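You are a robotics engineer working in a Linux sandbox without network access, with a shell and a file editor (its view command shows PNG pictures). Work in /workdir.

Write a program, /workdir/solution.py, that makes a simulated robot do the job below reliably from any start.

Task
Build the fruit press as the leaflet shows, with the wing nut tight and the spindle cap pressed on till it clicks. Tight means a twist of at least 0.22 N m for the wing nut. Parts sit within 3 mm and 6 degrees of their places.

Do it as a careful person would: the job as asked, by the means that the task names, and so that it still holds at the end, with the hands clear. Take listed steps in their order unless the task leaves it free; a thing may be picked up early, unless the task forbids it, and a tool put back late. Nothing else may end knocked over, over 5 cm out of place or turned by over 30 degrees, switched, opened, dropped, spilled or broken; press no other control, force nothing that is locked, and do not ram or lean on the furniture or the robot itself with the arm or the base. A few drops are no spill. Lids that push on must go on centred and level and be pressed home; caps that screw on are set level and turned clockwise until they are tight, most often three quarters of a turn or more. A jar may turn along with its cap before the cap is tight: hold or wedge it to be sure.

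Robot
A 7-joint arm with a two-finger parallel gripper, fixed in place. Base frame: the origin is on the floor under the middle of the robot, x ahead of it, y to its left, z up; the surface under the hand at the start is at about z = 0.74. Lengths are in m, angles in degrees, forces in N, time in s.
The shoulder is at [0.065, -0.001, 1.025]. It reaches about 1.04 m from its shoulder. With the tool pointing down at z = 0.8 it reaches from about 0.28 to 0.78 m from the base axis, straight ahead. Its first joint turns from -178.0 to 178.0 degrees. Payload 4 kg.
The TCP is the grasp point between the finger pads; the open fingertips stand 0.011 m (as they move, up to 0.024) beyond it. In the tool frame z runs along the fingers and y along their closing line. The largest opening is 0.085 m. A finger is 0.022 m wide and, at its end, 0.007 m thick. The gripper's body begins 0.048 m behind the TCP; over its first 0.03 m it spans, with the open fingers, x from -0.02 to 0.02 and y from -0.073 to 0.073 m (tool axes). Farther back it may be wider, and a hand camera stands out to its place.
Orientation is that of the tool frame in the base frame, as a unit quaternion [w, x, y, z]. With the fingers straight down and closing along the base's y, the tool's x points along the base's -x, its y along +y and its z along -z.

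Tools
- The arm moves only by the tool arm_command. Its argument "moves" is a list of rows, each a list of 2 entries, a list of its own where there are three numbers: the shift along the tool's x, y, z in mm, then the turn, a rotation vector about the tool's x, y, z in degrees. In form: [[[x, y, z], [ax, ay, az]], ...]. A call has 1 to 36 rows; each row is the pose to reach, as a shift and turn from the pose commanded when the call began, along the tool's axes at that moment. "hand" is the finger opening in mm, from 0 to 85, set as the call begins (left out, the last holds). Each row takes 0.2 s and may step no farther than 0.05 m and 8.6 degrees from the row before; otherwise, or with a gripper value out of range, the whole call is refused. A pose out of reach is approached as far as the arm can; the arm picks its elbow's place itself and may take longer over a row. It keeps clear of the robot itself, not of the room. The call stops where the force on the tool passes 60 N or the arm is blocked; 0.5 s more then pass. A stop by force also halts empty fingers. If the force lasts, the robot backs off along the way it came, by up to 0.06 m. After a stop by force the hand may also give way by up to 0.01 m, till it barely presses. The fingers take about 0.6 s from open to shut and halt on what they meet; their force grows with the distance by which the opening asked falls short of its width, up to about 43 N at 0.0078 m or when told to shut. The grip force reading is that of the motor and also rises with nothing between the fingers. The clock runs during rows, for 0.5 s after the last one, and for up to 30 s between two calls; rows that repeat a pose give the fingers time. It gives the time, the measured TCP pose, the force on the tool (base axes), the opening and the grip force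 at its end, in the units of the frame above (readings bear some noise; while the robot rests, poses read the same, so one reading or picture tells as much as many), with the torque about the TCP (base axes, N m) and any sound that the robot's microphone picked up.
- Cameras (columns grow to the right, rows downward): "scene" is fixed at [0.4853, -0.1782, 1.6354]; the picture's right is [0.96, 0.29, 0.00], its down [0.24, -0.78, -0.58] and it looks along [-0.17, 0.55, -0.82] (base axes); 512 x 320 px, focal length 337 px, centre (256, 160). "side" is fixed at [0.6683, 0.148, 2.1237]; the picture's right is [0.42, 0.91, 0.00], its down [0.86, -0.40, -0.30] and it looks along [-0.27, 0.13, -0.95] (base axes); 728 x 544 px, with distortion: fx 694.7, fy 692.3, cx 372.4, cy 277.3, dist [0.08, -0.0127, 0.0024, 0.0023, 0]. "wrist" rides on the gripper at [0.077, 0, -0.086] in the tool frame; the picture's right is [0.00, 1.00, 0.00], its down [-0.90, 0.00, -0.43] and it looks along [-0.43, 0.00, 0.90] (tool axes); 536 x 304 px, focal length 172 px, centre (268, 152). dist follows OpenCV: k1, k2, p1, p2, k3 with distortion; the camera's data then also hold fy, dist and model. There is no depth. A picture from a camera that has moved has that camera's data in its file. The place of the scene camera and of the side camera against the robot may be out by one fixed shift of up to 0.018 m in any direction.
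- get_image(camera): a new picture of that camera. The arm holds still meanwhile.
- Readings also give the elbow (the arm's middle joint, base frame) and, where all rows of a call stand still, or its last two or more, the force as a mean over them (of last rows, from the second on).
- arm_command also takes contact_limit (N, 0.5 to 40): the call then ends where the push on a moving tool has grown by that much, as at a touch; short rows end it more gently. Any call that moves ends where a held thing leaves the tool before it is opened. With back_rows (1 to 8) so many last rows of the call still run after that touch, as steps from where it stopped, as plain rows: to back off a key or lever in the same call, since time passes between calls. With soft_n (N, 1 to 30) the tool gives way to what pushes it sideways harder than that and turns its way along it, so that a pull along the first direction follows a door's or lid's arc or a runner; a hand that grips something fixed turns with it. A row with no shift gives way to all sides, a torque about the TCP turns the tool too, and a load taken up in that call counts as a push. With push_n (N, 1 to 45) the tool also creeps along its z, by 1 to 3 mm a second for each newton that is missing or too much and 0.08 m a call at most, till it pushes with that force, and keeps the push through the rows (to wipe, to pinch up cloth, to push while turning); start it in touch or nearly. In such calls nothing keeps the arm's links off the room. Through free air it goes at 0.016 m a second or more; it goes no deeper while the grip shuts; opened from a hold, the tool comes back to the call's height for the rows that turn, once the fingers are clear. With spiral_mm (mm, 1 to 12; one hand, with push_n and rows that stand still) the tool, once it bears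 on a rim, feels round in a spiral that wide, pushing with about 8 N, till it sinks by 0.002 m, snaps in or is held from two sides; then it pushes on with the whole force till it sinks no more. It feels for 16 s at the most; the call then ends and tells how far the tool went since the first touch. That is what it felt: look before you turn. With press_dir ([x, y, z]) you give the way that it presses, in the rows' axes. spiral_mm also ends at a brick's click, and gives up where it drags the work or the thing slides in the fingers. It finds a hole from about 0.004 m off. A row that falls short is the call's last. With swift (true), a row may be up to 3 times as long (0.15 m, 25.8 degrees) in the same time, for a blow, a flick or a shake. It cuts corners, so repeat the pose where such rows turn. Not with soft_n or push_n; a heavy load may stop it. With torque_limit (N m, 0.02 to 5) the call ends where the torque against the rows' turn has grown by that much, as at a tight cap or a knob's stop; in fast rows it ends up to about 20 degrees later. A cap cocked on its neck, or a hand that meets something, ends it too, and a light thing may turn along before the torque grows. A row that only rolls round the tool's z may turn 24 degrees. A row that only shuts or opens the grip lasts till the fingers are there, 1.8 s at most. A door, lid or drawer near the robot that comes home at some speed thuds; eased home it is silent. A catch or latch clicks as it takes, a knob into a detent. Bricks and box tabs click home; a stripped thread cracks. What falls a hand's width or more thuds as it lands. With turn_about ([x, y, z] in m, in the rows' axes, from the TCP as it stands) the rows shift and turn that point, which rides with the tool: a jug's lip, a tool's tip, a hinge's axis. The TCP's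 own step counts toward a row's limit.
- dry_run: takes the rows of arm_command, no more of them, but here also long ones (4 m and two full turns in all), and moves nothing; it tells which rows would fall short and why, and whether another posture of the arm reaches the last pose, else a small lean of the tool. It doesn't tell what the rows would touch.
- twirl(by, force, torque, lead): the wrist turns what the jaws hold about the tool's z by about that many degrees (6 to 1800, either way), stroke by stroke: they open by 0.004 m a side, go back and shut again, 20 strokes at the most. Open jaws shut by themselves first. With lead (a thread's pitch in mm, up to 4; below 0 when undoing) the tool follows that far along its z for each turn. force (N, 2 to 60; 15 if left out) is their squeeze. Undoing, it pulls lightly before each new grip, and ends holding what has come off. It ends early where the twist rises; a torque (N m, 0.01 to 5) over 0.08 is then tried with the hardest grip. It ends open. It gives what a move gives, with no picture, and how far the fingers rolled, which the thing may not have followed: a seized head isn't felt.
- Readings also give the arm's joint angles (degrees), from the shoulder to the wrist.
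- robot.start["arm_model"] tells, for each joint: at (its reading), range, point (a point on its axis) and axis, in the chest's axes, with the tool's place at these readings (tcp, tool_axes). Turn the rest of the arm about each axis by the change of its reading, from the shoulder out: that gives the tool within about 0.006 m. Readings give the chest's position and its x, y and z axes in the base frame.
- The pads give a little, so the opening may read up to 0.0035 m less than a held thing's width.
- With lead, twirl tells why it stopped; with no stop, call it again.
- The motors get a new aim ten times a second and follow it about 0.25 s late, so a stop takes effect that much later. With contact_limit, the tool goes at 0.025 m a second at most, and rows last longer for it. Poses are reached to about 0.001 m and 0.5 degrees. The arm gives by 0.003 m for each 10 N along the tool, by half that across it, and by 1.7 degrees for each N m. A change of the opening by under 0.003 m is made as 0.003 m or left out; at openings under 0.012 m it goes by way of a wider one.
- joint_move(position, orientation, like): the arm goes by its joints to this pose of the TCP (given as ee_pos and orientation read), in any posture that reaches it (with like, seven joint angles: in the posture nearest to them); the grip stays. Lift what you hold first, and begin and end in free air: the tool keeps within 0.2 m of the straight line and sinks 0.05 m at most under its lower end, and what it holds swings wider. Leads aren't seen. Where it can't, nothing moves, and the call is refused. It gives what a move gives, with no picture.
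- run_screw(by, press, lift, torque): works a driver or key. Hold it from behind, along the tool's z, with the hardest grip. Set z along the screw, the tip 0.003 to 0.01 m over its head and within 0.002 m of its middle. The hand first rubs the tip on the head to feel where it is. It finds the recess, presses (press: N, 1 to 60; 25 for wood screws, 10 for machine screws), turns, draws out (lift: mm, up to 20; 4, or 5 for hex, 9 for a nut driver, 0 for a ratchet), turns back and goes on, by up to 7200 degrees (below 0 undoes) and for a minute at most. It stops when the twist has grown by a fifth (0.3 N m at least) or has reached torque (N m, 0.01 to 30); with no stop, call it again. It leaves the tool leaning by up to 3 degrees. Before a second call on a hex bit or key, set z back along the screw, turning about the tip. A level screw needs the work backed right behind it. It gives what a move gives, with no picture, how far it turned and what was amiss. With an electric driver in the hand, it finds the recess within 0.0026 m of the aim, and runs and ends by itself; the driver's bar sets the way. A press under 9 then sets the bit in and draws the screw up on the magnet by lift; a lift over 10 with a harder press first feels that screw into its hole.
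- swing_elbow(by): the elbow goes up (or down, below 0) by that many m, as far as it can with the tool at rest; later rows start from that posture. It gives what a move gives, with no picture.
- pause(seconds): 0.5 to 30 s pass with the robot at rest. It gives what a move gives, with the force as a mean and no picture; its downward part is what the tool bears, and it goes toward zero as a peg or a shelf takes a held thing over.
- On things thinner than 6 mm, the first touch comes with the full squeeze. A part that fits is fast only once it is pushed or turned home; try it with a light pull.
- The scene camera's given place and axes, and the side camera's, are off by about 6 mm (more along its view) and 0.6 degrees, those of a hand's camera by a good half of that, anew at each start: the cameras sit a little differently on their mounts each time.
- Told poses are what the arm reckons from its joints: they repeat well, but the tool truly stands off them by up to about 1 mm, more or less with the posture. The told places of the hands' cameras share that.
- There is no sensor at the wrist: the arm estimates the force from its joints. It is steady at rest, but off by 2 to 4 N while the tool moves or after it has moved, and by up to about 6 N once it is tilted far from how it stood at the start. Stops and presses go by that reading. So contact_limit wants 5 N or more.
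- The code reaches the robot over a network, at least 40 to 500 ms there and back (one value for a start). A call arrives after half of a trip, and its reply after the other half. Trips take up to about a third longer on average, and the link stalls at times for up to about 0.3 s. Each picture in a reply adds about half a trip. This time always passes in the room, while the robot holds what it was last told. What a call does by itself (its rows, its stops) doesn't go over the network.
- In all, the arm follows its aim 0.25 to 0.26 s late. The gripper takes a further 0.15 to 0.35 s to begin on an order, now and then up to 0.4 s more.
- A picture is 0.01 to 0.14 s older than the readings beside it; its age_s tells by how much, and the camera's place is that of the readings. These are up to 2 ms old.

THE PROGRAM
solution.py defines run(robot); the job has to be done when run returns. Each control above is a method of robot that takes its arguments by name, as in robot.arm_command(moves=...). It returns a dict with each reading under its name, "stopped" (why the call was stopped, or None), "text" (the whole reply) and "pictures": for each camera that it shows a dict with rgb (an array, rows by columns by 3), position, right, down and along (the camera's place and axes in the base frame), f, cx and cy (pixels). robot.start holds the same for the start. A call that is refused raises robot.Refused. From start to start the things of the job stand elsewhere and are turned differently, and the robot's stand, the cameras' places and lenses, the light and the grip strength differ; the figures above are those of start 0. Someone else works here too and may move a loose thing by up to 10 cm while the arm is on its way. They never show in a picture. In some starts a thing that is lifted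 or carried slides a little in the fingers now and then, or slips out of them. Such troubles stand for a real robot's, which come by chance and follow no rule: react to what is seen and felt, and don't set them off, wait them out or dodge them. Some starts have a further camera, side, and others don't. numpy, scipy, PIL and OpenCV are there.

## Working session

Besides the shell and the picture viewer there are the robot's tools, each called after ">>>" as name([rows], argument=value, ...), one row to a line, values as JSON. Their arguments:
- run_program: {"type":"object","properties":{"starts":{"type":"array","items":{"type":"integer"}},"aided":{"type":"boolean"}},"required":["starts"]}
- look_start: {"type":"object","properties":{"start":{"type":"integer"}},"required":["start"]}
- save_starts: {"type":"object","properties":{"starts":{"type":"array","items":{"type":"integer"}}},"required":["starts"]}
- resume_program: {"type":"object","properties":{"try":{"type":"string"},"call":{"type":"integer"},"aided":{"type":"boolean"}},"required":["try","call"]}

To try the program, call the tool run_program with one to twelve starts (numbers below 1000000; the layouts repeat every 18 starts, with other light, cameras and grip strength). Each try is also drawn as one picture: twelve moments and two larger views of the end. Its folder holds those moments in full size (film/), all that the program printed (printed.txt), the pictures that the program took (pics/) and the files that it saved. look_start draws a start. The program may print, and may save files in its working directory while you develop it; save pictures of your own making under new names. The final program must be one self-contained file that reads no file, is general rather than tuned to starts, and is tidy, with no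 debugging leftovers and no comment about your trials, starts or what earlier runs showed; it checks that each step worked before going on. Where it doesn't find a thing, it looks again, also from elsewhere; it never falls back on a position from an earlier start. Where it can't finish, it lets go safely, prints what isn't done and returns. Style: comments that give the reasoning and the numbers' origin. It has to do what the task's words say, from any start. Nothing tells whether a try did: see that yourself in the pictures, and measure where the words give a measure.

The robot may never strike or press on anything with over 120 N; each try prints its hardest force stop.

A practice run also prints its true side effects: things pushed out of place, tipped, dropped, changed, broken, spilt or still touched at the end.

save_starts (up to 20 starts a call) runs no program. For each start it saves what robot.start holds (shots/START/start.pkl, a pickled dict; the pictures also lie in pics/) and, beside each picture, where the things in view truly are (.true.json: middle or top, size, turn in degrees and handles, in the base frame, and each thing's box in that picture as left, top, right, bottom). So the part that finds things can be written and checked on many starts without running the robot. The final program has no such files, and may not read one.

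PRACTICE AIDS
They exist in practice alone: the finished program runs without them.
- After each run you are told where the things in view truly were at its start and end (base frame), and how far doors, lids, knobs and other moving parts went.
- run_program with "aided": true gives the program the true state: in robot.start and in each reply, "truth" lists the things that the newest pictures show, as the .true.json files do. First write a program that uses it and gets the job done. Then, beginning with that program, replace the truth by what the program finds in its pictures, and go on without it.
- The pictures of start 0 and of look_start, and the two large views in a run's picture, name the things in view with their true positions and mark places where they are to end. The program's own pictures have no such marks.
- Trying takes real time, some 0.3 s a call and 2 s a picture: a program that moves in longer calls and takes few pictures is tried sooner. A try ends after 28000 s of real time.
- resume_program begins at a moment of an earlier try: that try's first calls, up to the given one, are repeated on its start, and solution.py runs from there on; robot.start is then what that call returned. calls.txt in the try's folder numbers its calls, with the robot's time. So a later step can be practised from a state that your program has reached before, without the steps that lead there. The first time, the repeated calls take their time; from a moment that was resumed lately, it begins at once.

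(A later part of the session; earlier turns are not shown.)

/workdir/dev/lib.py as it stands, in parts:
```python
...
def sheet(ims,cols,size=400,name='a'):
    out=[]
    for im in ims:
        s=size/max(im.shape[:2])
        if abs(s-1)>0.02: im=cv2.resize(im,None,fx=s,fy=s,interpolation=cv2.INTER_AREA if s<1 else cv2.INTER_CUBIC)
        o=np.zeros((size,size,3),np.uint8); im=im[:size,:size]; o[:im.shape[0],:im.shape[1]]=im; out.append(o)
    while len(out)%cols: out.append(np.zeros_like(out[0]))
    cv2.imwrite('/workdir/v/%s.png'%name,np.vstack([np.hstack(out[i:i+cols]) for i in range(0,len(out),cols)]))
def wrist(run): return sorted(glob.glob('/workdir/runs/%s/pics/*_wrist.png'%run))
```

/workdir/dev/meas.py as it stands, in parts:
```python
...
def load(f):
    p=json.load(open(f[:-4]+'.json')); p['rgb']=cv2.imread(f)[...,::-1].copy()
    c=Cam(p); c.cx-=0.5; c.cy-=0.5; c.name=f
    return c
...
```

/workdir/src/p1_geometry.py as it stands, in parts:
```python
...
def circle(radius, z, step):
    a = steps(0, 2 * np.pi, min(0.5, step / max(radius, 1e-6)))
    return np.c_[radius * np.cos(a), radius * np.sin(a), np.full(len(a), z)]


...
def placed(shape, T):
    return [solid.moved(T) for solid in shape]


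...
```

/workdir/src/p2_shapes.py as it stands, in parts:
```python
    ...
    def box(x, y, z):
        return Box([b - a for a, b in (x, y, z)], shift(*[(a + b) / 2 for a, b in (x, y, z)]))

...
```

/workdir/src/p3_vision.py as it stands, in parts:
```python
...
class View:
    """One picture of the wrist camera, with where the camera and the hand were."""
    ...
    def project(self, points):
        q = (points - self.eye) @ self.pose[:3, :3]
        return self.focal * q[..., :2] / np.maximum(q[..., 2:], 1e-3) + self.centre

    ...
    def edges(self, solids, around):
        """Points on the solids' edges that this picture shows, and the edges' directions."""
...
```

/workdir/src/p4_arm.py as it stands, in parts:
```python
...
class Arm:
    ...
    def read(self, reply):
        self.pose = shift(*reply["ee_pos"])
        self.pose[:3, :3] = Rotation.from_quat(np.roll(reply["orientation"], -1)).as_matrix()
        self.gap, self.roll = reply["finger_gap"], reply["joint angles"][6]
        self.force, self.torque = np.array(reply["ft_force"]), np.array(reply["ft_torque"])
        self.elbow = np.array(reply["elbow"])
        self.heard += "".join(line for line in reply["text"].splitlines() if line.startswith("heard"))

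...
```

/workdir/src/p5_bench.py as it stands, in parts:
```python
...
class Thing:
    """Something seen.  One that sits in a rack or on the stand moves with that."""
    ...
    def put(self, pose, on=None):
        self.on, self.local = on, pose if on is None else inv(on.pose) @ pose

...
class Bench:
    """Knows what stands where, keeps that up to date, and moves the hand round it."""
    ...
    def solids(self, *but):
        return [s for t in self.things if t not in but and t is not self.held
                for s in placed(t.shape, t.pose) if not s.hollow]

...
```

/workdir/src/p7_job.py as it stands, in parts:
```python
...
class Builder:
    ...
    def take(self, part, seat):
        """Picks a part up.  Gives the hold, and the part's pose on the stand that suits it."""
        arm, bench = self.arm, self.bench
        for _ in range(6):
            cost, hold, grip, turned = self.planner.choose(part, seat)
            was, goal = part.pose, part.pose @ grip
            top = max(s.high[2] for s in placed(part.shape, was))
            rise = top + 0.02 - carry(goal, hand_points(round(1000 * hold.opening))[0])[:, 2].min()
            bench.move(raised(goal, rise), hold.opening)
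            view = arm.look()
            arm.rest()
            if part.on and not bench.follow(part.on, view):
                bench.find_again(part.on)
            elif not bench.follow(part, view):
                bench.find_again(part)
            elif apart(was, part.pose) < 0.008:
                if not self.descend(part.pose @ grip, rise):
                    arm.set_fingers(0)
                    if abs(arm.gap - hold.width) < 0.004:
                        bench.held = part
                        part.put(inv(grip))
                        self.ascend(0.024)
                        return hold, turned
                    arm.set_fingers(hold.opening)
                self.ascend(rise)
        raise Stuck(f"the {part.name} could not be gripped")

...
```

```bash
cd /workdir; cut -c1-210 runs/016_start5/log.txt | sed -n '10,45p'; echo; grep -v send runs/016_start0/log.txt | cut -c1-200 | tail -52
```

```text
 18  29.4 SURVEY [ 2.22  4.51 -3.88  0.19  0.28  0.03] [('stand', [0.499, 0.524]), ('leaflet', [0.702, 0.618]), ('hoop', [0.248, 0.84]), ('rack', [0.286, 0.611]), ('rack', [0.63, 0.309]), ('disc', [0.343, 0.408
 18  29.4 PLAN disc cost 1.1 pitch 45 [0.343 0.408 0.74 ]
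 19  64.9    send 22 0.048  [0.3489, 0.405, 0.8063] err [-0.5, 0.0, -0.5] 0.1 F [-0.5, -1.9, 2.3] Tz -0.2 gap 0.0481 d0.563 j6 73/72 j7 -39/-39 j3 -2 
 20  64.9  follow disc True share 0.48 ([0.6, -0.8, 0.0], [0.0, 0.0, 0.0]) [0.3439 0.4076 0.752 ] ([0.343, 0.409, 0.752], -19.0, 0, [0.74, 0.764])
 21  67.8    send 9 None {'contact_limit': 9} [0.3504, 0.4041, 0.7716] err [0.4, -0.0, 0.9] 0.1 F [0.6, -0.1, 3.8] Tz 0.19 gap 0.0481 d0.564 j6 70/70 j7 -36/-37 j3 -2 
 22  69.6    send 1 0  [0.3505, 0.4041, 0.7715] err [0.5, -0.0, 0.8] 0.1 F [0.2, -0.1, 3.7] Tz 0.2 gap 0.0252 d0.564 j6 70/70 j7 -36/-37 j3 -2 
 23  70.8    send 2 None  [0.3502, 0.4039, 0.7952] err [0.2, -0.2, 0.5] 0.2 F [-1.4, -0.9, 0.0] Tz -0.36 gap 0.0252 d0.563 j6 72/71 j7 -38/-39 j3 -2 
 24  76.7    send 25 None  [0.5035, 0.5293, 0.9957] err [0.3, 0.0, 0.1] 0.3 F [-1.4, -1.4, 1.4] Tz 0.16 gap 0.0239 d0.726 j6 98/98 j7 1/1 j3 3 
 25  76.7  held disc 0.3333333333333333 ([-1.0, 0.4, -0.1], [0.2, 0.6, -0.0]) [0.5095 0.5359 0.9773] 48.2 ([0.51, 0.537, 0.977], 75.0, 21, [0.945, 1.01])
 25  76.7  follow stand True share 0.71 ([-0.1, -0.1, -0.0], [0.0, -0.0, -0.4]) [0.4988 0.524  0.8474] ([0.488, 0.532, 0.847], -129.0, 0, [0.74, 0.955])
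 26  78.1    send 1 None  [0.5035, 0.5292, 0.9899] err [-0.1, -0.8, 1.1] 0.5 F [-1.1, -2.1, 3.1] Tz 0.18 gap 0.0239 d0.727 j6 99/99 j7 0/1 j3 3 
 27  79.8    send 37 None {'contact_limit': 9} [0.5036, 0.53, 0.984] err [-0.0, -0.0, 175.2] 8.1 F [1.5, -0.5, 4.6] Tz 0.14 gap 0.0239 d0.728 j6 100/100 j7 0/1 j3 3 ['stopped in row 5: the force on the tool cha
 28  80.7    send 1 None  [0.5032, 0.5294, 0.9908] err [-0.4, -0.6, -0.9] 0.7 F [-0.8, -1.0, -1.7] Tz -0.08 gap 0.0239 d0.728 j6 100/100 j7 0/1 j3 3 
 29  80.7  held disc 0.28308823529411764 ([0.8, -0.3, 0.5], [0.3, 0.4, 0.0]) [0.509  0.5363 0.9733] 46.8 ([0.51, 0.538, 0.97], 74.0, 14, [0.945, 0.996])
 29  80.7  follow stand True share 0.79 ([-0.0, -0.1, 0.0], [0.0, -0.0, -0.1]) [0.4987 0.524  0.8474] ([0.488, 0.532, 0.847], -129.0, 0, [0.74, 0.955])
 30  82.1    send 1 None  [0.5032, 0.5293, 0.9891] err [0.3, 0.2, 0.7] 0.3 F [-0.3, -0.6, -0.3] Tz -0.02 gap 0.0239 d0.728 j6 100/100 j7 0/1 j3 3 
 31  83.8    send 37 None {'contact_limit': 9} [0.5038, 0.5299, 0.9841] err [0.9, 0.8, 175.7] 8.1 F [-0.6, -0.7, 1.4] Tz -0.05 gap 0.0239 d0.729 j6 101/101 j7 0/1 j3 3 ['stopped in row 5: the force on the tool 
 32  84.7    send 1 None  [0.5031, 0.5292, 0.9901] err [-0.7, -0.7, -0.7] 0.4 F [-0.3, -1.4, 0.0] Tz -0.19 gap 0.0239 d0.727 j6 99/99 j7 0/1 j3 3 
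 33  84.7  held disc 0.3014705882352941 ([0.2, 0.0, 0.3], [0.0, -0.0, 0.0]) [0.5089 0.536  0.9729] 46.9 ([0.51, 0.538, 0.97], 73.0, 13, [0.945, 0.995])
 33  84.7  follow stand True share 0.77 ([0.1, 0.0, 0.0], [-0.0, 0.0, 0.3]) [0.4987 0.5239 0.8474] ([0.488, 0.532, 0.847], -129.0, 0, [0.74, 0.955])
 34  86.2    send 1 None  [0.502, 0.5288, 0.9884] err [0.1, 0.5, 0.3] 0.2 F [0.4, -0.6, -0.6] Tz -0.07 gap 0.0239 d0.727 j6 99/100 j7 1/1 j3 3 
 35  88.0    send 37 None {'contact_limit': 9} [0.5023, 0.5292, 0.9844] err [0.4, 0.9, 176.3] 8.2 F [0.3, -0.4, 3.3] Tz 0.0 gap 0.0239 d0.729 j6 100/101 j7 1/1 j3 3 ['stopped in row 5: the force on the tool cha
 36  88.9    send 1 None  [0.5018, 0.5284, 0.9899] err [-0.5, -0.8, -0.6] 1.0 F [0.7, -0.2, -0.2] Tz -0.02 gap 0.0239 d0.731 j6 103/102 j7 1/1 j3 3 
 37  88.9  held disc 0.2867647058823529 ([0.5, -0.3, 0.2], [0.2, 0.0, -0.0]) [0.5075 0.5352 0.9731] 45.8 ([0.508, 0.537, 0.969], 74.0, 14, [0.944, 0.995])
 37  88.9  follow stand True share 0.79 ([-0.2, 0.0, -0.0], [0.0, -0.0, -0.3]) [0.4988 0.524  0.8474] ([0.488, 0.532, 0.847], -129.0, 0, [0.74, 0.955])
 38  90.4    send 1 None  [0.5036, 0.5297, 0.9884] err [0.2, 0.6, 0.4] 0.3 F [-0.6, -0.6, 1.4] Tz 0.01 gap 0.0239 d0.726 j6 98/99 j7 0/1 j3 3 
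 39  92.2    send 37 None {'contact_limit': 9} [0.5035, 0.5299, 0.9842] err [0.1, 0.8, 176.2] 8.7 F [0.6, -2.0, 2.1] Tz 0.21 gap 0.0239 d0.726 j6 98/98 j7 0/1 j3 3 ['stopped in row 5: the force on the tool chan
 40  93.1    send 1 None  [0.5039, 0.5288, 0.9894] err [0.4, -1.1, -0.3] 0.8 F [-0.6, -1.2, -0.2] Tz -0.03 gap 0.0239 d0.730 j6 102/102 j7 0/1 j3 3 
 41  93.1  held disc 0.28308823529411764 ([1.2, -0.8, 0.4], [-0.2, 0.1, -0.0]) [0.5104 0.5361 0.974 ] 46.2 ([0.511, 0.538, 0.969], 74.0, 14, [0.944, 0.994])
 41  93.1  follow stand True share 0.77 ([-0.1, 0.1, -0.0], [-0.0, 0.0, 0.1]) [0.499  0.524  0.8474] ([0.488, 0.532, 0.847], -129.0, 0, [0.74, 0.955])
 42  94.6    send 1 None  [0.502, 0.5277, 0.988] err [-0.2, 1.1, 0.4] 0.3 F [0.8, -1.5, -0.1] Tz 0.07 gap 0.0239 d0.728 j6 100/100 j7 0/1 j3 3 
 43  96.3    send 37 None {'contact_limit': 9} [0.5023, 0.5283, 0.9846] err [0.1, 1.7, 177.0] 8.3 F [-0.6, -0.4, 1.6] Tz 0.08 gap 0.0239 d0.729 j6 101/101 j7 0/1 j3 3 ['stopped in row 5: the force on the tool c
 44  97.2    send 1 None  [0.502, 0.5278, 0.9883] err [-0.3, -0.5, -0.4] 0.8 F [-1.3, -0.3, -0.6] Tz -0.06 gap 0.0239 d0.730 j6 102/102 j7 0/1 j3 3 
 45  97.2  held disc 0.2610294117647059 ([0.6, -0.5, 0.5], [-0.2, -0.2, -0.0]) [0.5085 0.5351 0.9736] 46.0 ([0.508, 0.536, 0.967], 74.0, 14, [0.941, 0.993])
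 45  97.2  follow stand True share 0.77 ([0.2, -0.1, 0.0], [-0.0, 0.0, 0.1]) [0.4988 0.524  0.8474] ([0.488, 0.532, 0.847], -129.0, 0, [0.74, 0.955])
 46  98.6    send 1 None  [0.5001, 0.5275, 0.987] err [-0.4, -0.3, -0.1] 0.4 F [0.3, -0.3, 0.6] Tz 0.03 gap 0.0239 d0.725 j6 98/98 j7 0/1 j3 3 

 43 119.0 PLAN stave cost 0.4 pitch 0 [0.151 0.629 0.746]
 45 129.6  follow rack True share 0.57 ([0.1, -0.9, 0.0], [0.0, 0.0, -0.0]) [0.1339 0.615  0.75  ] 
 45 129.6  follow stave True share 0.8 ([-0.2, 0.9, -0.2], [-0.1, -1.0, 0.2]) [0.15   0.6285 0.7933] ([0.15, 0.629, 0.793], -53.0, 0, [0.746, 0.841])
 50 140.7  held stave 0.7407407407407407 ([0.3, 0.5, -1.2], [0.2, -0.1, -0.1]) [0.3878 0.4473 0.8513] 0.2 ([0.388, 0.447, 0.85], -135.0, 1, [0.803, 0.898])
 50 140.7  follow stand True share 0.71 ([0.9, -0.5, 0.0], [-0.0, -0.0, 0.2]) [0.3473 0.488  0.8472] ([0.337, 0.479, 0.847], -45.0, 0, [0.74, 0.955])
 55 147.3  follow stand True share 0.71 ([0.0, 0.3, 0.0], [-0.0, -0.0, 0.0]) [0.3476 0.4882 0.8472] ([0.337, 0.479, 0.847], -45.0, 0, [0.74, 0.955])
 55 147.3 SEATED stave True 0.83 [0.3887 0.4473 0.8292] ([0.388, 0.447, 0.829], -135.0, 0, [0.782, 0.877])
 55 147.3 PLAN stave cost 1.6 pitch 0 [0.116 0.602 0.746]
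 57 153.2  follow rack True share 0.55 ([-0.7, 0.0, 0.0], [0.0, 0.0, -0.1]) [0.1333 0.6146 0.75  ] 
 57 153.2  follow stave True share 0.81 ([0.3, 0.7, 0.1], [-0.2, -0.9, -0.5]) [0.1149 0.6017 0.7936] ([0.115, 0.602, 0.793], -53.0, 0, [0.746, 0.841])
 62 163.8  held stave 0.8090909090909091 ([0.3, 0.6, -0.3], [0.4, 0.3, -0.0]) [0.404  0.4733 0.8523] 0.7 ([0.404, 0.473, 0.852], -104.0, 1, [0.804, 0.899])
 62 163.8  follow stand True share 0.71 ([-0.2, 0.2, -0.0], [-0.0, -0.0, 0.0]) [0.3475 0.4884 0.8472] ([0.337, 0.479, 0.847], -45.0, 0, [0.74, 0.955])
 67 170.5  follow stand True share 0.72 ([-0.1, -0.2, -0.0], [-0.0, -0.0, 0.1]) [0.3474 0.4884 0.8472] ([0.337, 0.479, 0.847], -45.0, 0, [0.74, 0.955])
 67 170.5 SEATED stave True 0.75 [0.4035 0.4736 0.8292] ([0.402, 0.473, 0.829], -105.0, 0, [0.782, 0.877])
 67 170.5 PLAN stave cost 1.6 pitch 0 [0.186 0.654 0.746]
 69 175.0  follow rack True share 0.56 ([0.4, 0.3, 0.0], [0.0, 0.0, -0.0]) [0.1333 0.6151 0.75  ] 
 69 175.0  follow stave True share 0.79 ([0.2, 0.6, -0.0], [-0.2, -1.1, 0.2]) [0.185  0.6551 0.7935] ([0.185, 0.656, 0.793], -53.0, 0, [0.746, 0.841])
 74 184.9  held stave 0.8240740740740741 ([-0.2, 0.5, -1.1], [0.3, -0.3, -0.0]) [0.4029 0.5023 0.8527] 0.2 ([0.404, 0.503, 0.853], -74.0, 1, [0.806, 0.901])
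 74 184.9  follow stand True share 0.7 ([0.2, 0.0, 0.0], [0.0, 0.0, -0.2]) [0.3475 0.4883 0.8472] ([0.337, 0.479, 0.847], -45.0, 0, [0.74, 0.955])
 78 189.3  held stave 0.8703703703703703 ([-1.6, -0.4, -0.8], [-0.3, 0.4, 0.0]) [0.402  0.5039 0.8522] 0.1 ([0.404, 0.504, 0.854], -75.0, 2, [0.806, 0.902])
 78 189.3  follow stand True share 0.71 ([-0.3, 0.3, -0.0], [0.0, 0.0, -0.1]) [0.3475 0.4887 0.8472] ([0.337, 0.479, 0.847], -45.0, 0, [0.74, 0.955])
 83 195.9  follow stand True share 0.7 ([0.5, -0.1, 0.0], [0.0, 0.0, -0.1]) [0.3478 0.4883 0.8472] ([0.337, 0.479, 0.847], -45.0, 0, [0.74, 0.955])
 83 195.9 SEATED stave True 0.88 [0.4038 0.5032 0.8292] ([0.402, 0.503, 0.829], -75.0, 0, [0.782, 0.877])
 83 195.9 PLAN stave cost 1.7 pitch 0 [0.491 0.283 0.746]
 85 199.9  follow rack True share 0.52 ([0.1, -1.1, 0.0], [0.0, 0.0, -0.1]) [0.4447 0.2359 0.75  ] 
 85 199.9  follow stave True share 0.83 ([0.1, 0.6, 0.1], [-0.2, -0.9, 0.3]) [0.4907 0.2824 0.7936] ([0.491, 0.283, 0.793], -45.0, 0, [0.746, 0.841])
 90 209.7  held stave 0.8425925925925926 ([0.9, 0.3, -1.0], [0.2, -0.4, -0.0]) [0.3884 0.5291 0.8524] 0.6 ([0.388, 0.53, 0.852], -45.0, 0, [0.804, 0.899])
 90 209.7  follow stand True share 0.71 ([-0.7, 0.0, -0.0], [0.0, 0.0, -0.0]) [0.3473 0.4888 0.8472] ([0.337, 0.479, 0.847], -45.0, 0, [0.74, 0.955])
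 94 213.7  held stave 0.8518518518518519 ([-1.0, -0.3, -1.0], [-0.1, 0.4, -0.0]) [0.3885 0.5286 0.8531] 0.5 ([0.389, 0.529, 0.853], -45.0, 1, [0.805, 0.901])
 94 213.7  follow stand True share 0.72 ([-0.0, -0.1, -0.0], [-0.0, -0.0, 0.1]) [0.3472 0.4887 0.8472] ([0.337, 0.479, 0.847], -45.0, 0, [0.74, 0.955])
 98 218.2  held stave 0.87 ([-1.5, -0.6, -0.3], [-0.1, 0.5, 0.0]) [0.3875 0.5298 0.8532] 0.5 ([0.388, 0.531, 0.854], -45.0, 2, [0.806, 0.901])
 98 218.2  follow stand True share 0.73 ([0.1, 0.0, 0.0], [0.0, 0.0, -0.0]) [0.3473 0.4887 0.8472] ([0.337, 0.479, 0.847], -45.0, 0, [0.74, 0.955])
102 222.6  held stave 0.9 ([-1.3, 0.1, 0.0], [0.0, 0.8, -0.0]) [0.3876 0.5301 0.8539] 1.1 ([0.388, 0.531, 0.854], -45.0, 2, [0.807, 0.902])
102 222.6  follow stand True share 0.7 ([-0.1, 0.1, -0.0], [-0.0, -0.0, 0.1]) [0.3473 0.4888 0.8472] ([0.337, 0.479, 0.847], -45.0, 0, [0.74, 0.955])
107 229.1  follow stand False share 0.68 ([-0.0, 0.0, 0.0], [0.0, 0.0, 0.0]) [0.3473 0.4888 0.8472] ([0.337, 0.479, 0.847], -45.0, 0, [0.74, 0.955])
107 229.1 SEATED stave True 0.74 [0.3883 0.5298 0.8292] ([0.388, 0.529, 0.829], -45.0, 0, [0.782, 0.877])
107 229.1 PLAN stave cost 1.6 pitch 0 [0.429 0.22  0.746]
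109 233.4  follow rack True share 0.55 ([0.2, -0.4, 0.0], [0.0, 0.0, -0.0]) [0.4451 0.2358 0.75  ] 
109 233.4  follow stave True share 0.92 ([0.0, 1.1, -1.9], [-0.0, -0.2, 0.1]) [0.4286 0.221  0.7916] ([0.428, 0.221, 0.793], -45.0, 0, [0.746, 0.841])
114 244.8  held stave 0.8055555555555556 ([-1.5, 0.5, -0.6], [0.2, 0.5, -0.0]) [0.3626 0.5437 0.8511] 0.8 ([0.362, 0.545, 0.854], -15.0, 0, [0.807, 0.902])
114 244.8  follow stand True share 0.71 ([0.0, -0.1, -0.0], [-0.0, -0.0, 0.1]) [0.3472 0.4887 0.8472] ([0.337, 0.479, 0.847], -45.0, 0, [0.74, 0.955])
118 249.1  held stave 0.7962962962962963 ([-0.8, -0.4, -0.7], [-0.1, 0.4, 0.0]) [0.3623 0.5444 0.8525] 0.1 ([0.362, 0.546, 0.856], -14.0, 0, [0.808, 0.903])
118 249.1  follow stand True share 0.73 ([-0.1, 0.2, -0.0], [0.0, 0.0, -0.2]) [0.3473 0.4889 0.8472] ([0.337, 0.479, 0.847], -45.0, 0, [0.74, 0.955])
122 253.7  held stave 0.7870370370370371 ([-0.8, 0.2, -0.0], [0.1, 0.0, 0.0]) [0.3626 0.5447 0.8534] 0.1 ([0.363, 0.546, 0.857], -15.0, 0, [0.809, 0.904])
122 253.7  follow stand True share 0.71 ([-0.1, -0.3, -0.0], [-0.0, -0.0, 0.1]) [0.3471 0.4888 0.8472] ([0.337, 0.479, 0.847], -45.0, 0, [0.74, 0.955])
126 258.2  held stave 0.8055555555555556 ([-0.1, 0.3, 0.2], [0.0, 0.0, -0.0]) [0.3611 0.5455 0.854 ] 0.1 ([0.361, 0.547, 0.857], -15.0, 0, [0.81, 0.905])
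126 258.2  follow stand True share 0.73 ([-0.2, 0.2, -0.0], [0.0, 0.0, -0.1]) [0.3471 0.4891 0.8472] ([0.337, 0.479, 0.847], -45.0, 0, [0.74, 0.955])
130 262.7  held stave 0.7685185185185185 ([-0.6, -0.5, 0.3], [-0.1, -0.3, 0.0]) [0.3631 0.5429 0.8543] 0.3 ([0.363, 0.545, 0.857], -15.0, 0, [0.809, 0.904])
130 262.7  follow stand True share 0.73 ([0.2, -0.0, 0.0], [0.0, 0.0, -0.0]) [0.3472 0.4889 0.8472] ([0.337, 0.479, 0.847], -45.0, 0, [0.74, 0.955])
134 267.1  held stave 0.8055555555555556 ([-0.6, 0.2, 1.0], [-0.1, 0.1, -0.0]) [0.3604 0.5443 0.8546] 0.3 ([0.361, 0.546, 0.857], -15.0, 2, [0.809, 0.905])
134 267.1  follow stand True share 0.72 ([-0.2, -0.0, -0.0], [-0.0, -0.0, 0.0]) [0.347  0.489  0.8472] ([0.337, 0.479, 0.847], -45.0, 0, [0.74, 0.955])
137 271.4 END
```

```bash
cd /workdir && sed -i 's/part.put(inv(grip))/part.put(inv(hold.tool))/' src/p7_job.py && cat >> dev/lib.py <<'EOF'
def recs(run): return {r['n']:r for r in pickle.load(open('/workdir/runs/%s/rec.pkl'%run,'rb'))}
def replay(run,n,R=None):
    R=R or recs(run); r=R[n]; f='/workdir/runs/%s/pics/%03d_wrist.png'%(run,n)
    p=json.load(open(f[:-4]+'.json')); p['rgb']=cv2.imread(f)[...,::-1].copy()
    later=[x['mount'] for x in R.values() if x['mount'].any()]
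    v=View(p,r['tool'],r['gap'],later[0] if later else r['mount']); v.name=f; v.truth=r['truth']
    class A: pass
    b=Bench(A()); b.things=[Thing(t[0],t[1]) for t in r['things']]
    for t,x in zip(b.things,r['things']):
        if x[2] is not None: t.put(x[1],b.things[x[2]])
        if x[3]: b.held=t
        if t.name=='stand': b.stand=t
    return v,b
def overlay(v,b,k=2,box=None,gamma=0.8):
    S=b.solids()+(placed(b.held.shape,v.tool@b.held.local) if b.held else [])
    im=cv2.resize((255*(v.rgb[...,::-1]/255.)**gamma).astype(np.uint8),None,fx=k,fy=k,interpolation=cv2.INTER_CUBIC)
    for t in b.things:
        sh=placed(t.shape,v.tool@t.local if t is b.held else t.pose)
        P=v.edges(sh,S)[0]
        for u,w in (v.project(P)+.5)*k-.5: cv2.circle(im,(int(round(u)),int(round(w))),1 if k>2 else 0,(255,255,0) if t is b.held else (0,255,0),-1)
    if box: im=im[box[1]*k:box[3]*k,box[0]*k:box[2]*k]
    return im
def save(ims,cols,name='a'):
    ims=list(ims)
    while len(ims)%cols: ims.append(np.zeros_like(ims[0]))
    cv2.imwrite('/workdir/v/%s.png'%name,np.vstack([np.hstack(ims[i:i+cols]) for i in range(0,len(ims),cols)]))
EOF
cat > dev/ov.py <<'EOF'
from lib import *
run=sys.argv[1]; k=int(sys.argv[2]); box=eval(sys.argv[3]); R=recs(run)
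ims=[]
for n in map(int,sys.argv[4:]):
    v,b=replay(run,n,R); im=overlay(v,b,k,box).copy(); cv2.putText(im,str(n),(4,20),0,0.7,(255,0,255),2); ims.append(im)
save(ims,max(1,1700//ims[0].shape[1]))
EOF
grep -v send runs/016_start0/log.txt | cut -c1-200 | head -16; cd dev; python3 ov.py 016_start0 4 "(168,40,368,250)" 45 50 55 62
```

```text
 18  29.6 SURVEY [ 2.82 -0.5   0.53 -0.27  0.25 -0.31] [('stand', [0.347, 0.488]), ('leaflet', [0.583, 0.547]), ('hoop', [0.061, 0.736]), ('rack', [0.444, 0.237]), ('rack', [0.133, 0.616]), ('disc', [
 18  29.6 PLAN disc cost 1.1 pitch 45 [0.146 0.419 0.74 ]
 21  70.6  follow disc True share 0.55 ([-0.5, -0.7, 0.0], [0.0, 0.0, 0.0]) [0.1458 0.4183 0.752 ] ([0.146, 0.418, 0.752], -35.0, 0, [0.74, 0.764])
 26  80.5 FIND disc ... 
 30  87.4 FIND disc [0.1415 0.4229 0.74  ] 0
 30  87.4 PLAN disc cost 1.0 pitch 45 [0.142 0.423 0.74 ]
 32  92.8  follow disc True share 0.54 ([-0.3, 0.2, 0.0], [0.0, 0.0, 0.0]) [0.1412 0.4231 0.752 ] ([0.141, 0.423, 0.752], -24.0, 0, [0.74, 0.764])
 37 102.8  held disc 0.6346863468634686 ([0.6, 0.3, -0.3], [0.0, -0.8, -0.0]) [0.3473 0.4895 0.9764] 0.7 ([0.347, 0.489, 0.977], 6.0, 0, [0.965, 0.989])
 37 102.8  follow stand True share 0.56 ([-0.2, 0.9, 0.0], [0.0, 0.0, -0.1]) [0.3473 0.4891 0.8472] ([0.337, 0.479, 0.847], -45.0, 0, [0.74, 0.955])
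 43 119.0  follow stand True share 0.57 ([-0.1, -0.2, -0.0], [0.0, 0.0, -0.0]) [0.3471 0.489  0.8472] ([0.337, 0.479, 0.847], -45.0, 0, [0.74, 0.955])
 43 119.0 SEATED disc True 0.8 [0.347  0.489  0.7937] ([0.347, 0.488, 0.794], 6.0, 0, [0.782, 0.806])
 43 119.0 PLAN stave cost 0.4 pitch 0 [0.151 0.629 0.746]
 45 129.6  follow rack True share 0.57 ([0.1, -0.9, 0.0], [0.0, 0.0, -0.0]) [0.1339 0.615  0.75  ] 
 45 129.6  follow stave True share 0.8 ([-0.2, 0.9, -0.2], [-0.1, -1.0, 0.2]) [0.15   0.6285 0.7933] ([0.15, 0.629, 0.793], -53.0, 0, [0.746, 0.841])
 50 140.7  held stave 0.7407407407407407 ([0.3, 0.5, -1.2], [0.2, -0.1, -0.1]) [0.3878 0.4473 0.8513] 0.2 ([0.388, 0.447, 0.85], -135.0, 1, [0.803, 0.898])
 50 140.7  follow stand True share 0.71 ([0.9, -0.5, 0.0], [-0.0, -0.0, 0.2]) [0.3473 0.488  0.8472] ([0.337, 0.479, 0.847], -45.0, 0, [0.74, 0.955])Traceback (most recent call last):
  File "/workdir/dev/ov.py", line 5, in <module>
    v,b=replay(run,n,R); im=overlay(v,b,k,box).copy(); cv2.putText(im,str(n),(4,20),0,0.7,(255,0,255),2); ims.append(im)
        ~~~~~~^^^^^^^^^
  File "/workdir/dev/lib.py", line 44, in replay
    p=json.load(open(f[:-4]+'.json')); p['rgb']=cv2.imread(f)[...,::-1].copy()
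                ~~~~^^^^^^^^^^^^^^^^
FileNotFoundError: [Errno 2] No such file or directory: '/workdir/runs/016_start0/pics/045_wrist.json'
```

View /workdir/v/a.png

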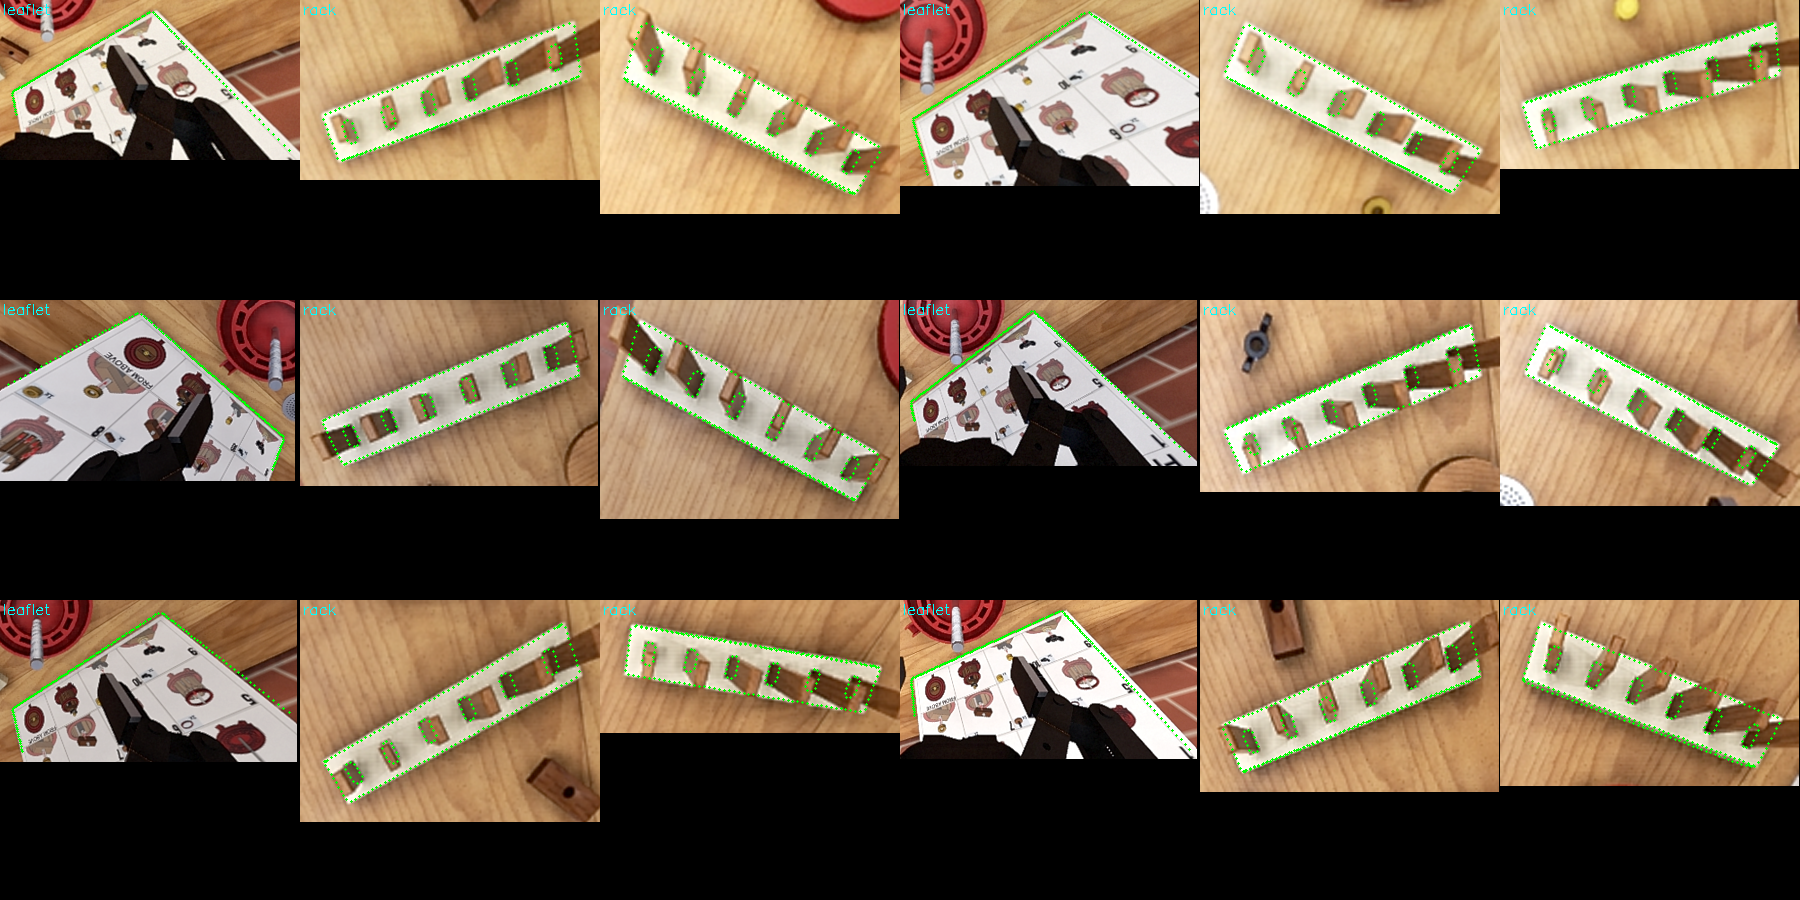

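```bash
cd /workdir && ls runs/016_start0/pics | grep png | tr '\n' ' '; ls -la runs/016_start0; sed -n 12,36p runs/016_start0/log.txt | cut -c1-220
```

```text
000_scene.png 000_side.png 000_wrist.png 002_wrist.png 004_wrist.png 007_wrist.png 009_wrist.png 012_wrist.png 015_wrist.png 017_wrist.png 020_wrist.png 022_wrist.png 026_wrist.png 036_wrist.png 038_wrist.png 041_wrist.png 047_wrist.png 056_wrist.png 059_wrist.png 065_wrist.png 070_wrist.png 073_wrist.png 079_wrist.png 084_wrist.png 087_wrist.png 093_wrist.png 097_wrist.png 103_wrist.png 105_wrist.png 111_wrist.png 115_wrist.png 119_wrist.png 124_wrist.png 129_wrist.png 132_wrist.png 137_wrist.png 142_wrist.png 146_wrist.png 150_wrist.png 155_wrist.png 159_wrist.png total 2424
drwxr-xr-x  4 agent agent    4096 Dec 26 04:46 .
drwxr-xr-x 23 agent agent    4096 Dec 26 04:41 ..
-rw-r--r--  1 agent agent    3062 Jan  1  1970 calls.txt
drwxr-xr-x  2 agent agent    4096 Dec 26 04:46 film
-rw-r--r--  1 agent agent 2188349 Jan  1  1970 film.png
-rw-r--r--  1 agent agent   23823 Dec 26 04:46 log.txt
drwxr-xr-x  2 agent agent    4096 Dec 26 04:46 pics
-rw-r--r--  1 agent agent      37 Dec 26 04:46 printed.txt
-rw-r--r--  1 agent agent  168242 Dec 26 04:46 rec.pkl
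-rw-r--r--  1 agent agent   63677 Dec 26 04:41 solution.py
 20  70.6    send 53 0.048  [0.141, 0.4138, 0.8062] err [-0.3, -0.2, -0.6] 0.2 F [0.9, -0.9, 0.8] Tz 0.06 gap 0.0479 d0.270 j6 46/63 j7 -2/9 j3 -27 
 21  70.6  follow disc True share 0.55 ([-0.5, -0.7, 0.0], [0.0, 0.0, 0.0]) [0.1458 0.4183 0.752 ] ([0.146, 0.418, 0.752], -35.0, 0, [0.74, 0.764])
 22  73.5    send 9 None {'contact_limit': 9} [0.141, 0.414, 0.7716] err [0.2, 0.7, 0.9] 0.1 F [0.3, -0.5, 1.8] Tz 0.05 gap 0.0479 d0.272 j6 50/67 j7 -10/3 j3 -26 
 23  75.6    send 1 0  [0.1413, 0.4136, 0.7716] err [0.5, 0.3, 0.9] 0.2 F [0.6, -0.2, 0.3] Tz -0.06 gap 0.0255 d0.271 j6 50/68 j7 -10/3 j3 -26 
 24  76.7    send 2 None  [0.141, 0.4131, 0.7949] err [0.2, -0.2, 0.2] 0.2 F [-0.9, -0.6, -2.6] Tz -0.04 gap 0.0255 d0.269 j6 47/65 j7 -5/7 j3 -27 
 25  78.8    send 21 None  [0.1404, 0.4128, 1.0103] err [-209.8, -69.4, 14.9] 74.9 F [0.4, -1.5, -1.4] Tz -0.04 gap 0.0 d0.337 j6 43/49 j7 69/66 j3 -42 ['heard: thud', 'stopped in row 7: the held thing left the tool; the
 26  80.5    send 5 None  [0.1407, 0.4128, 1.0603] err [0.3, 0.0, 0.0] 0.0 F [0.3, -0.8, -2.7] Tz 0.03 gap 0.0 d0.369 j6 49/49 j7 83/83 j3 -42 
 26  80.5 FIND disc ... 
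 27  85.5    send 21 0.085  [0.2879, 0.3518, 0.9741] err [-0.2, 0.2, -0.0] 0.1 F [0.4, -0.8, 0.9] Tz 0.03 gap 0.0851 d0.494 j6 65/64 j7 101/96 j3 -16 
 29  87.4    send 4 0.085  [0.2085, 0.4042, 0.9738] err [-0.2, 0.4, -0.3] 0.2 F [1.7, -0.7, 0.4] Tz -0.08 gap 0.0851 d0.503 j6 65/65 j7 101/93 j3 -19 
 30  87.4 FIND disc [0.1415 0.4229 0.74  ] 0
 30  87.4 PLAN disc cost 1.0 pitch 45 [0.142 0.423 0.74 ]
 31  92.8    send 16 0.048  [0.1345, 0.4224, 0.8069] err [-0.0, -0.5, 0.1] 0.1 F [0.1, 1.3, -0.1] Tz -0.25 gap 0.0479 d0.446 j6 57/64 j7 29/24 j3 -12 
 32  92.8  follow disc True share 0.54 ([-0.3, 0.2, 0.0], [0.0, 0.0, 0.0]) [0.1412 0.4231 0.752 ] ([0.141, 0.423, 0.752], -24.0, 0, [0.74, 0.764])
 33  95.8    send 9 None {'contact_limit': 9} [0.1345, 0.4234, 0.7701] err [0.3, 0.3, -0.6] 0.1 F [0.6, 0.5, 0.9] Tz -0.14 gap 0.0479 d0.449 j6 55/61 j7 25/20 j3 -10 
 34  97.6    send 1 0  [0.1346, 0.4234, 0.7703] err [0.4, 0.3, -0.4] 0.1 F [0.6, 0.7, 1.1] Tz -0.16 gap 0.0239 d0.449 j6 55/61 j7 25/20 j3 -10 
 35  98.8    send 2 None  [0.1345, 0.4236, 0.7944] err [0.3, 0.5, -0.3] 0.3 F [-0.5, 0.5, -3.7] Tz -0.17 gap 0.0239 d0.448 j6 56/63 j7 28/23 j3 -11 
 36 102.8    send 16 None  [0.341, 0.4855, 0.9954] err [0.3, 0.7, -0.0] 0.1 F [0.2, -1.0, -1.4] Tz -0.02 gap 0.0239 d0.431 j6 34/40 j7 81/77 j3 -18 
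 37 102.8  held disc 0.6346863468634686 ([0.6, 0.3, -0.3], [0.0, -0.8, -0.0]) [0.3473 0.4895 0.9764] 0.7 ([0.347, 0.489, 0.977], 6.0, 0, [0.965, 0.989])
 37 102.8  follow stand True share 0.56 ([-0.2, 0.9, 0.0], [0.0, 0.0, -0.1]) [0.3473 0.4891 0.8472] ([0.337, 0.479, 0.847], -45.0, 0, [0.74, 0.955])
 38 104.2    send 1 None  [0.3408, 0.4855, 0.9889] err [-0.3, 0.2, 0.1] 0.3 F [-0.7, 0.1, -1.2] Tz -0.12 gap 0.0239 d0.431 j6 34/40 j7 81/77 j3 -18 
 40 113.1    send 37 None {'contact_limit': 9} [0.3414, 0.485, 0.8125] err [0.3, -0.3, 3.7] 0.6 F [-0.2, -2.3, 5.2] Tz -0.02 gap 0.0239 d0.388 j6 34/42 j7 24/30 j3 -13 
 41 114.8    send 1 0.036000000000000004  [0.3414, 0.4849, 0.8125] err [0.3, -0.4, 3.7] 0.6 F [0.1, -0.5, -0.1] Tz 0.01 gap 0.0365 d0.388 j6 34/42 j7 24/30 j3 -13 
 42 119.0    send 17 None  [0.3396, 0.4856, 1.0023] err [-1.5, 0.3, 0.5] 0.2 F [1.3, -0.9, -1.7] Tz -0.06 gap 0.0365 d0.437 j6 35/41 j7 85/80 j3 -19 
 43 119.0  follow stand True share 0.57 ([-0.1, -0.2, -0.0], [0.0, 0.0, -0.0]) [0.3471 0.489  0.8472] ([0.337, 0.479, 0.847], -45.0, 0, [0.74, 0.955])
```

```bash
cd /workdir/dev && python3 - <<'EOF'
s=open('lib.py').read()
s=s.replace("f='/workdir/runs/%s/pics/%03d_wrist.png'%(run,n)","f=wrist(run)[-len(R):][list(R).index(n)]")
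open('lib.py','w').write(s)
EOF
python3 ov.py 016_start0 4 "(168,40,368,250)" 45 50 55 62
```

```text
(no output)
```

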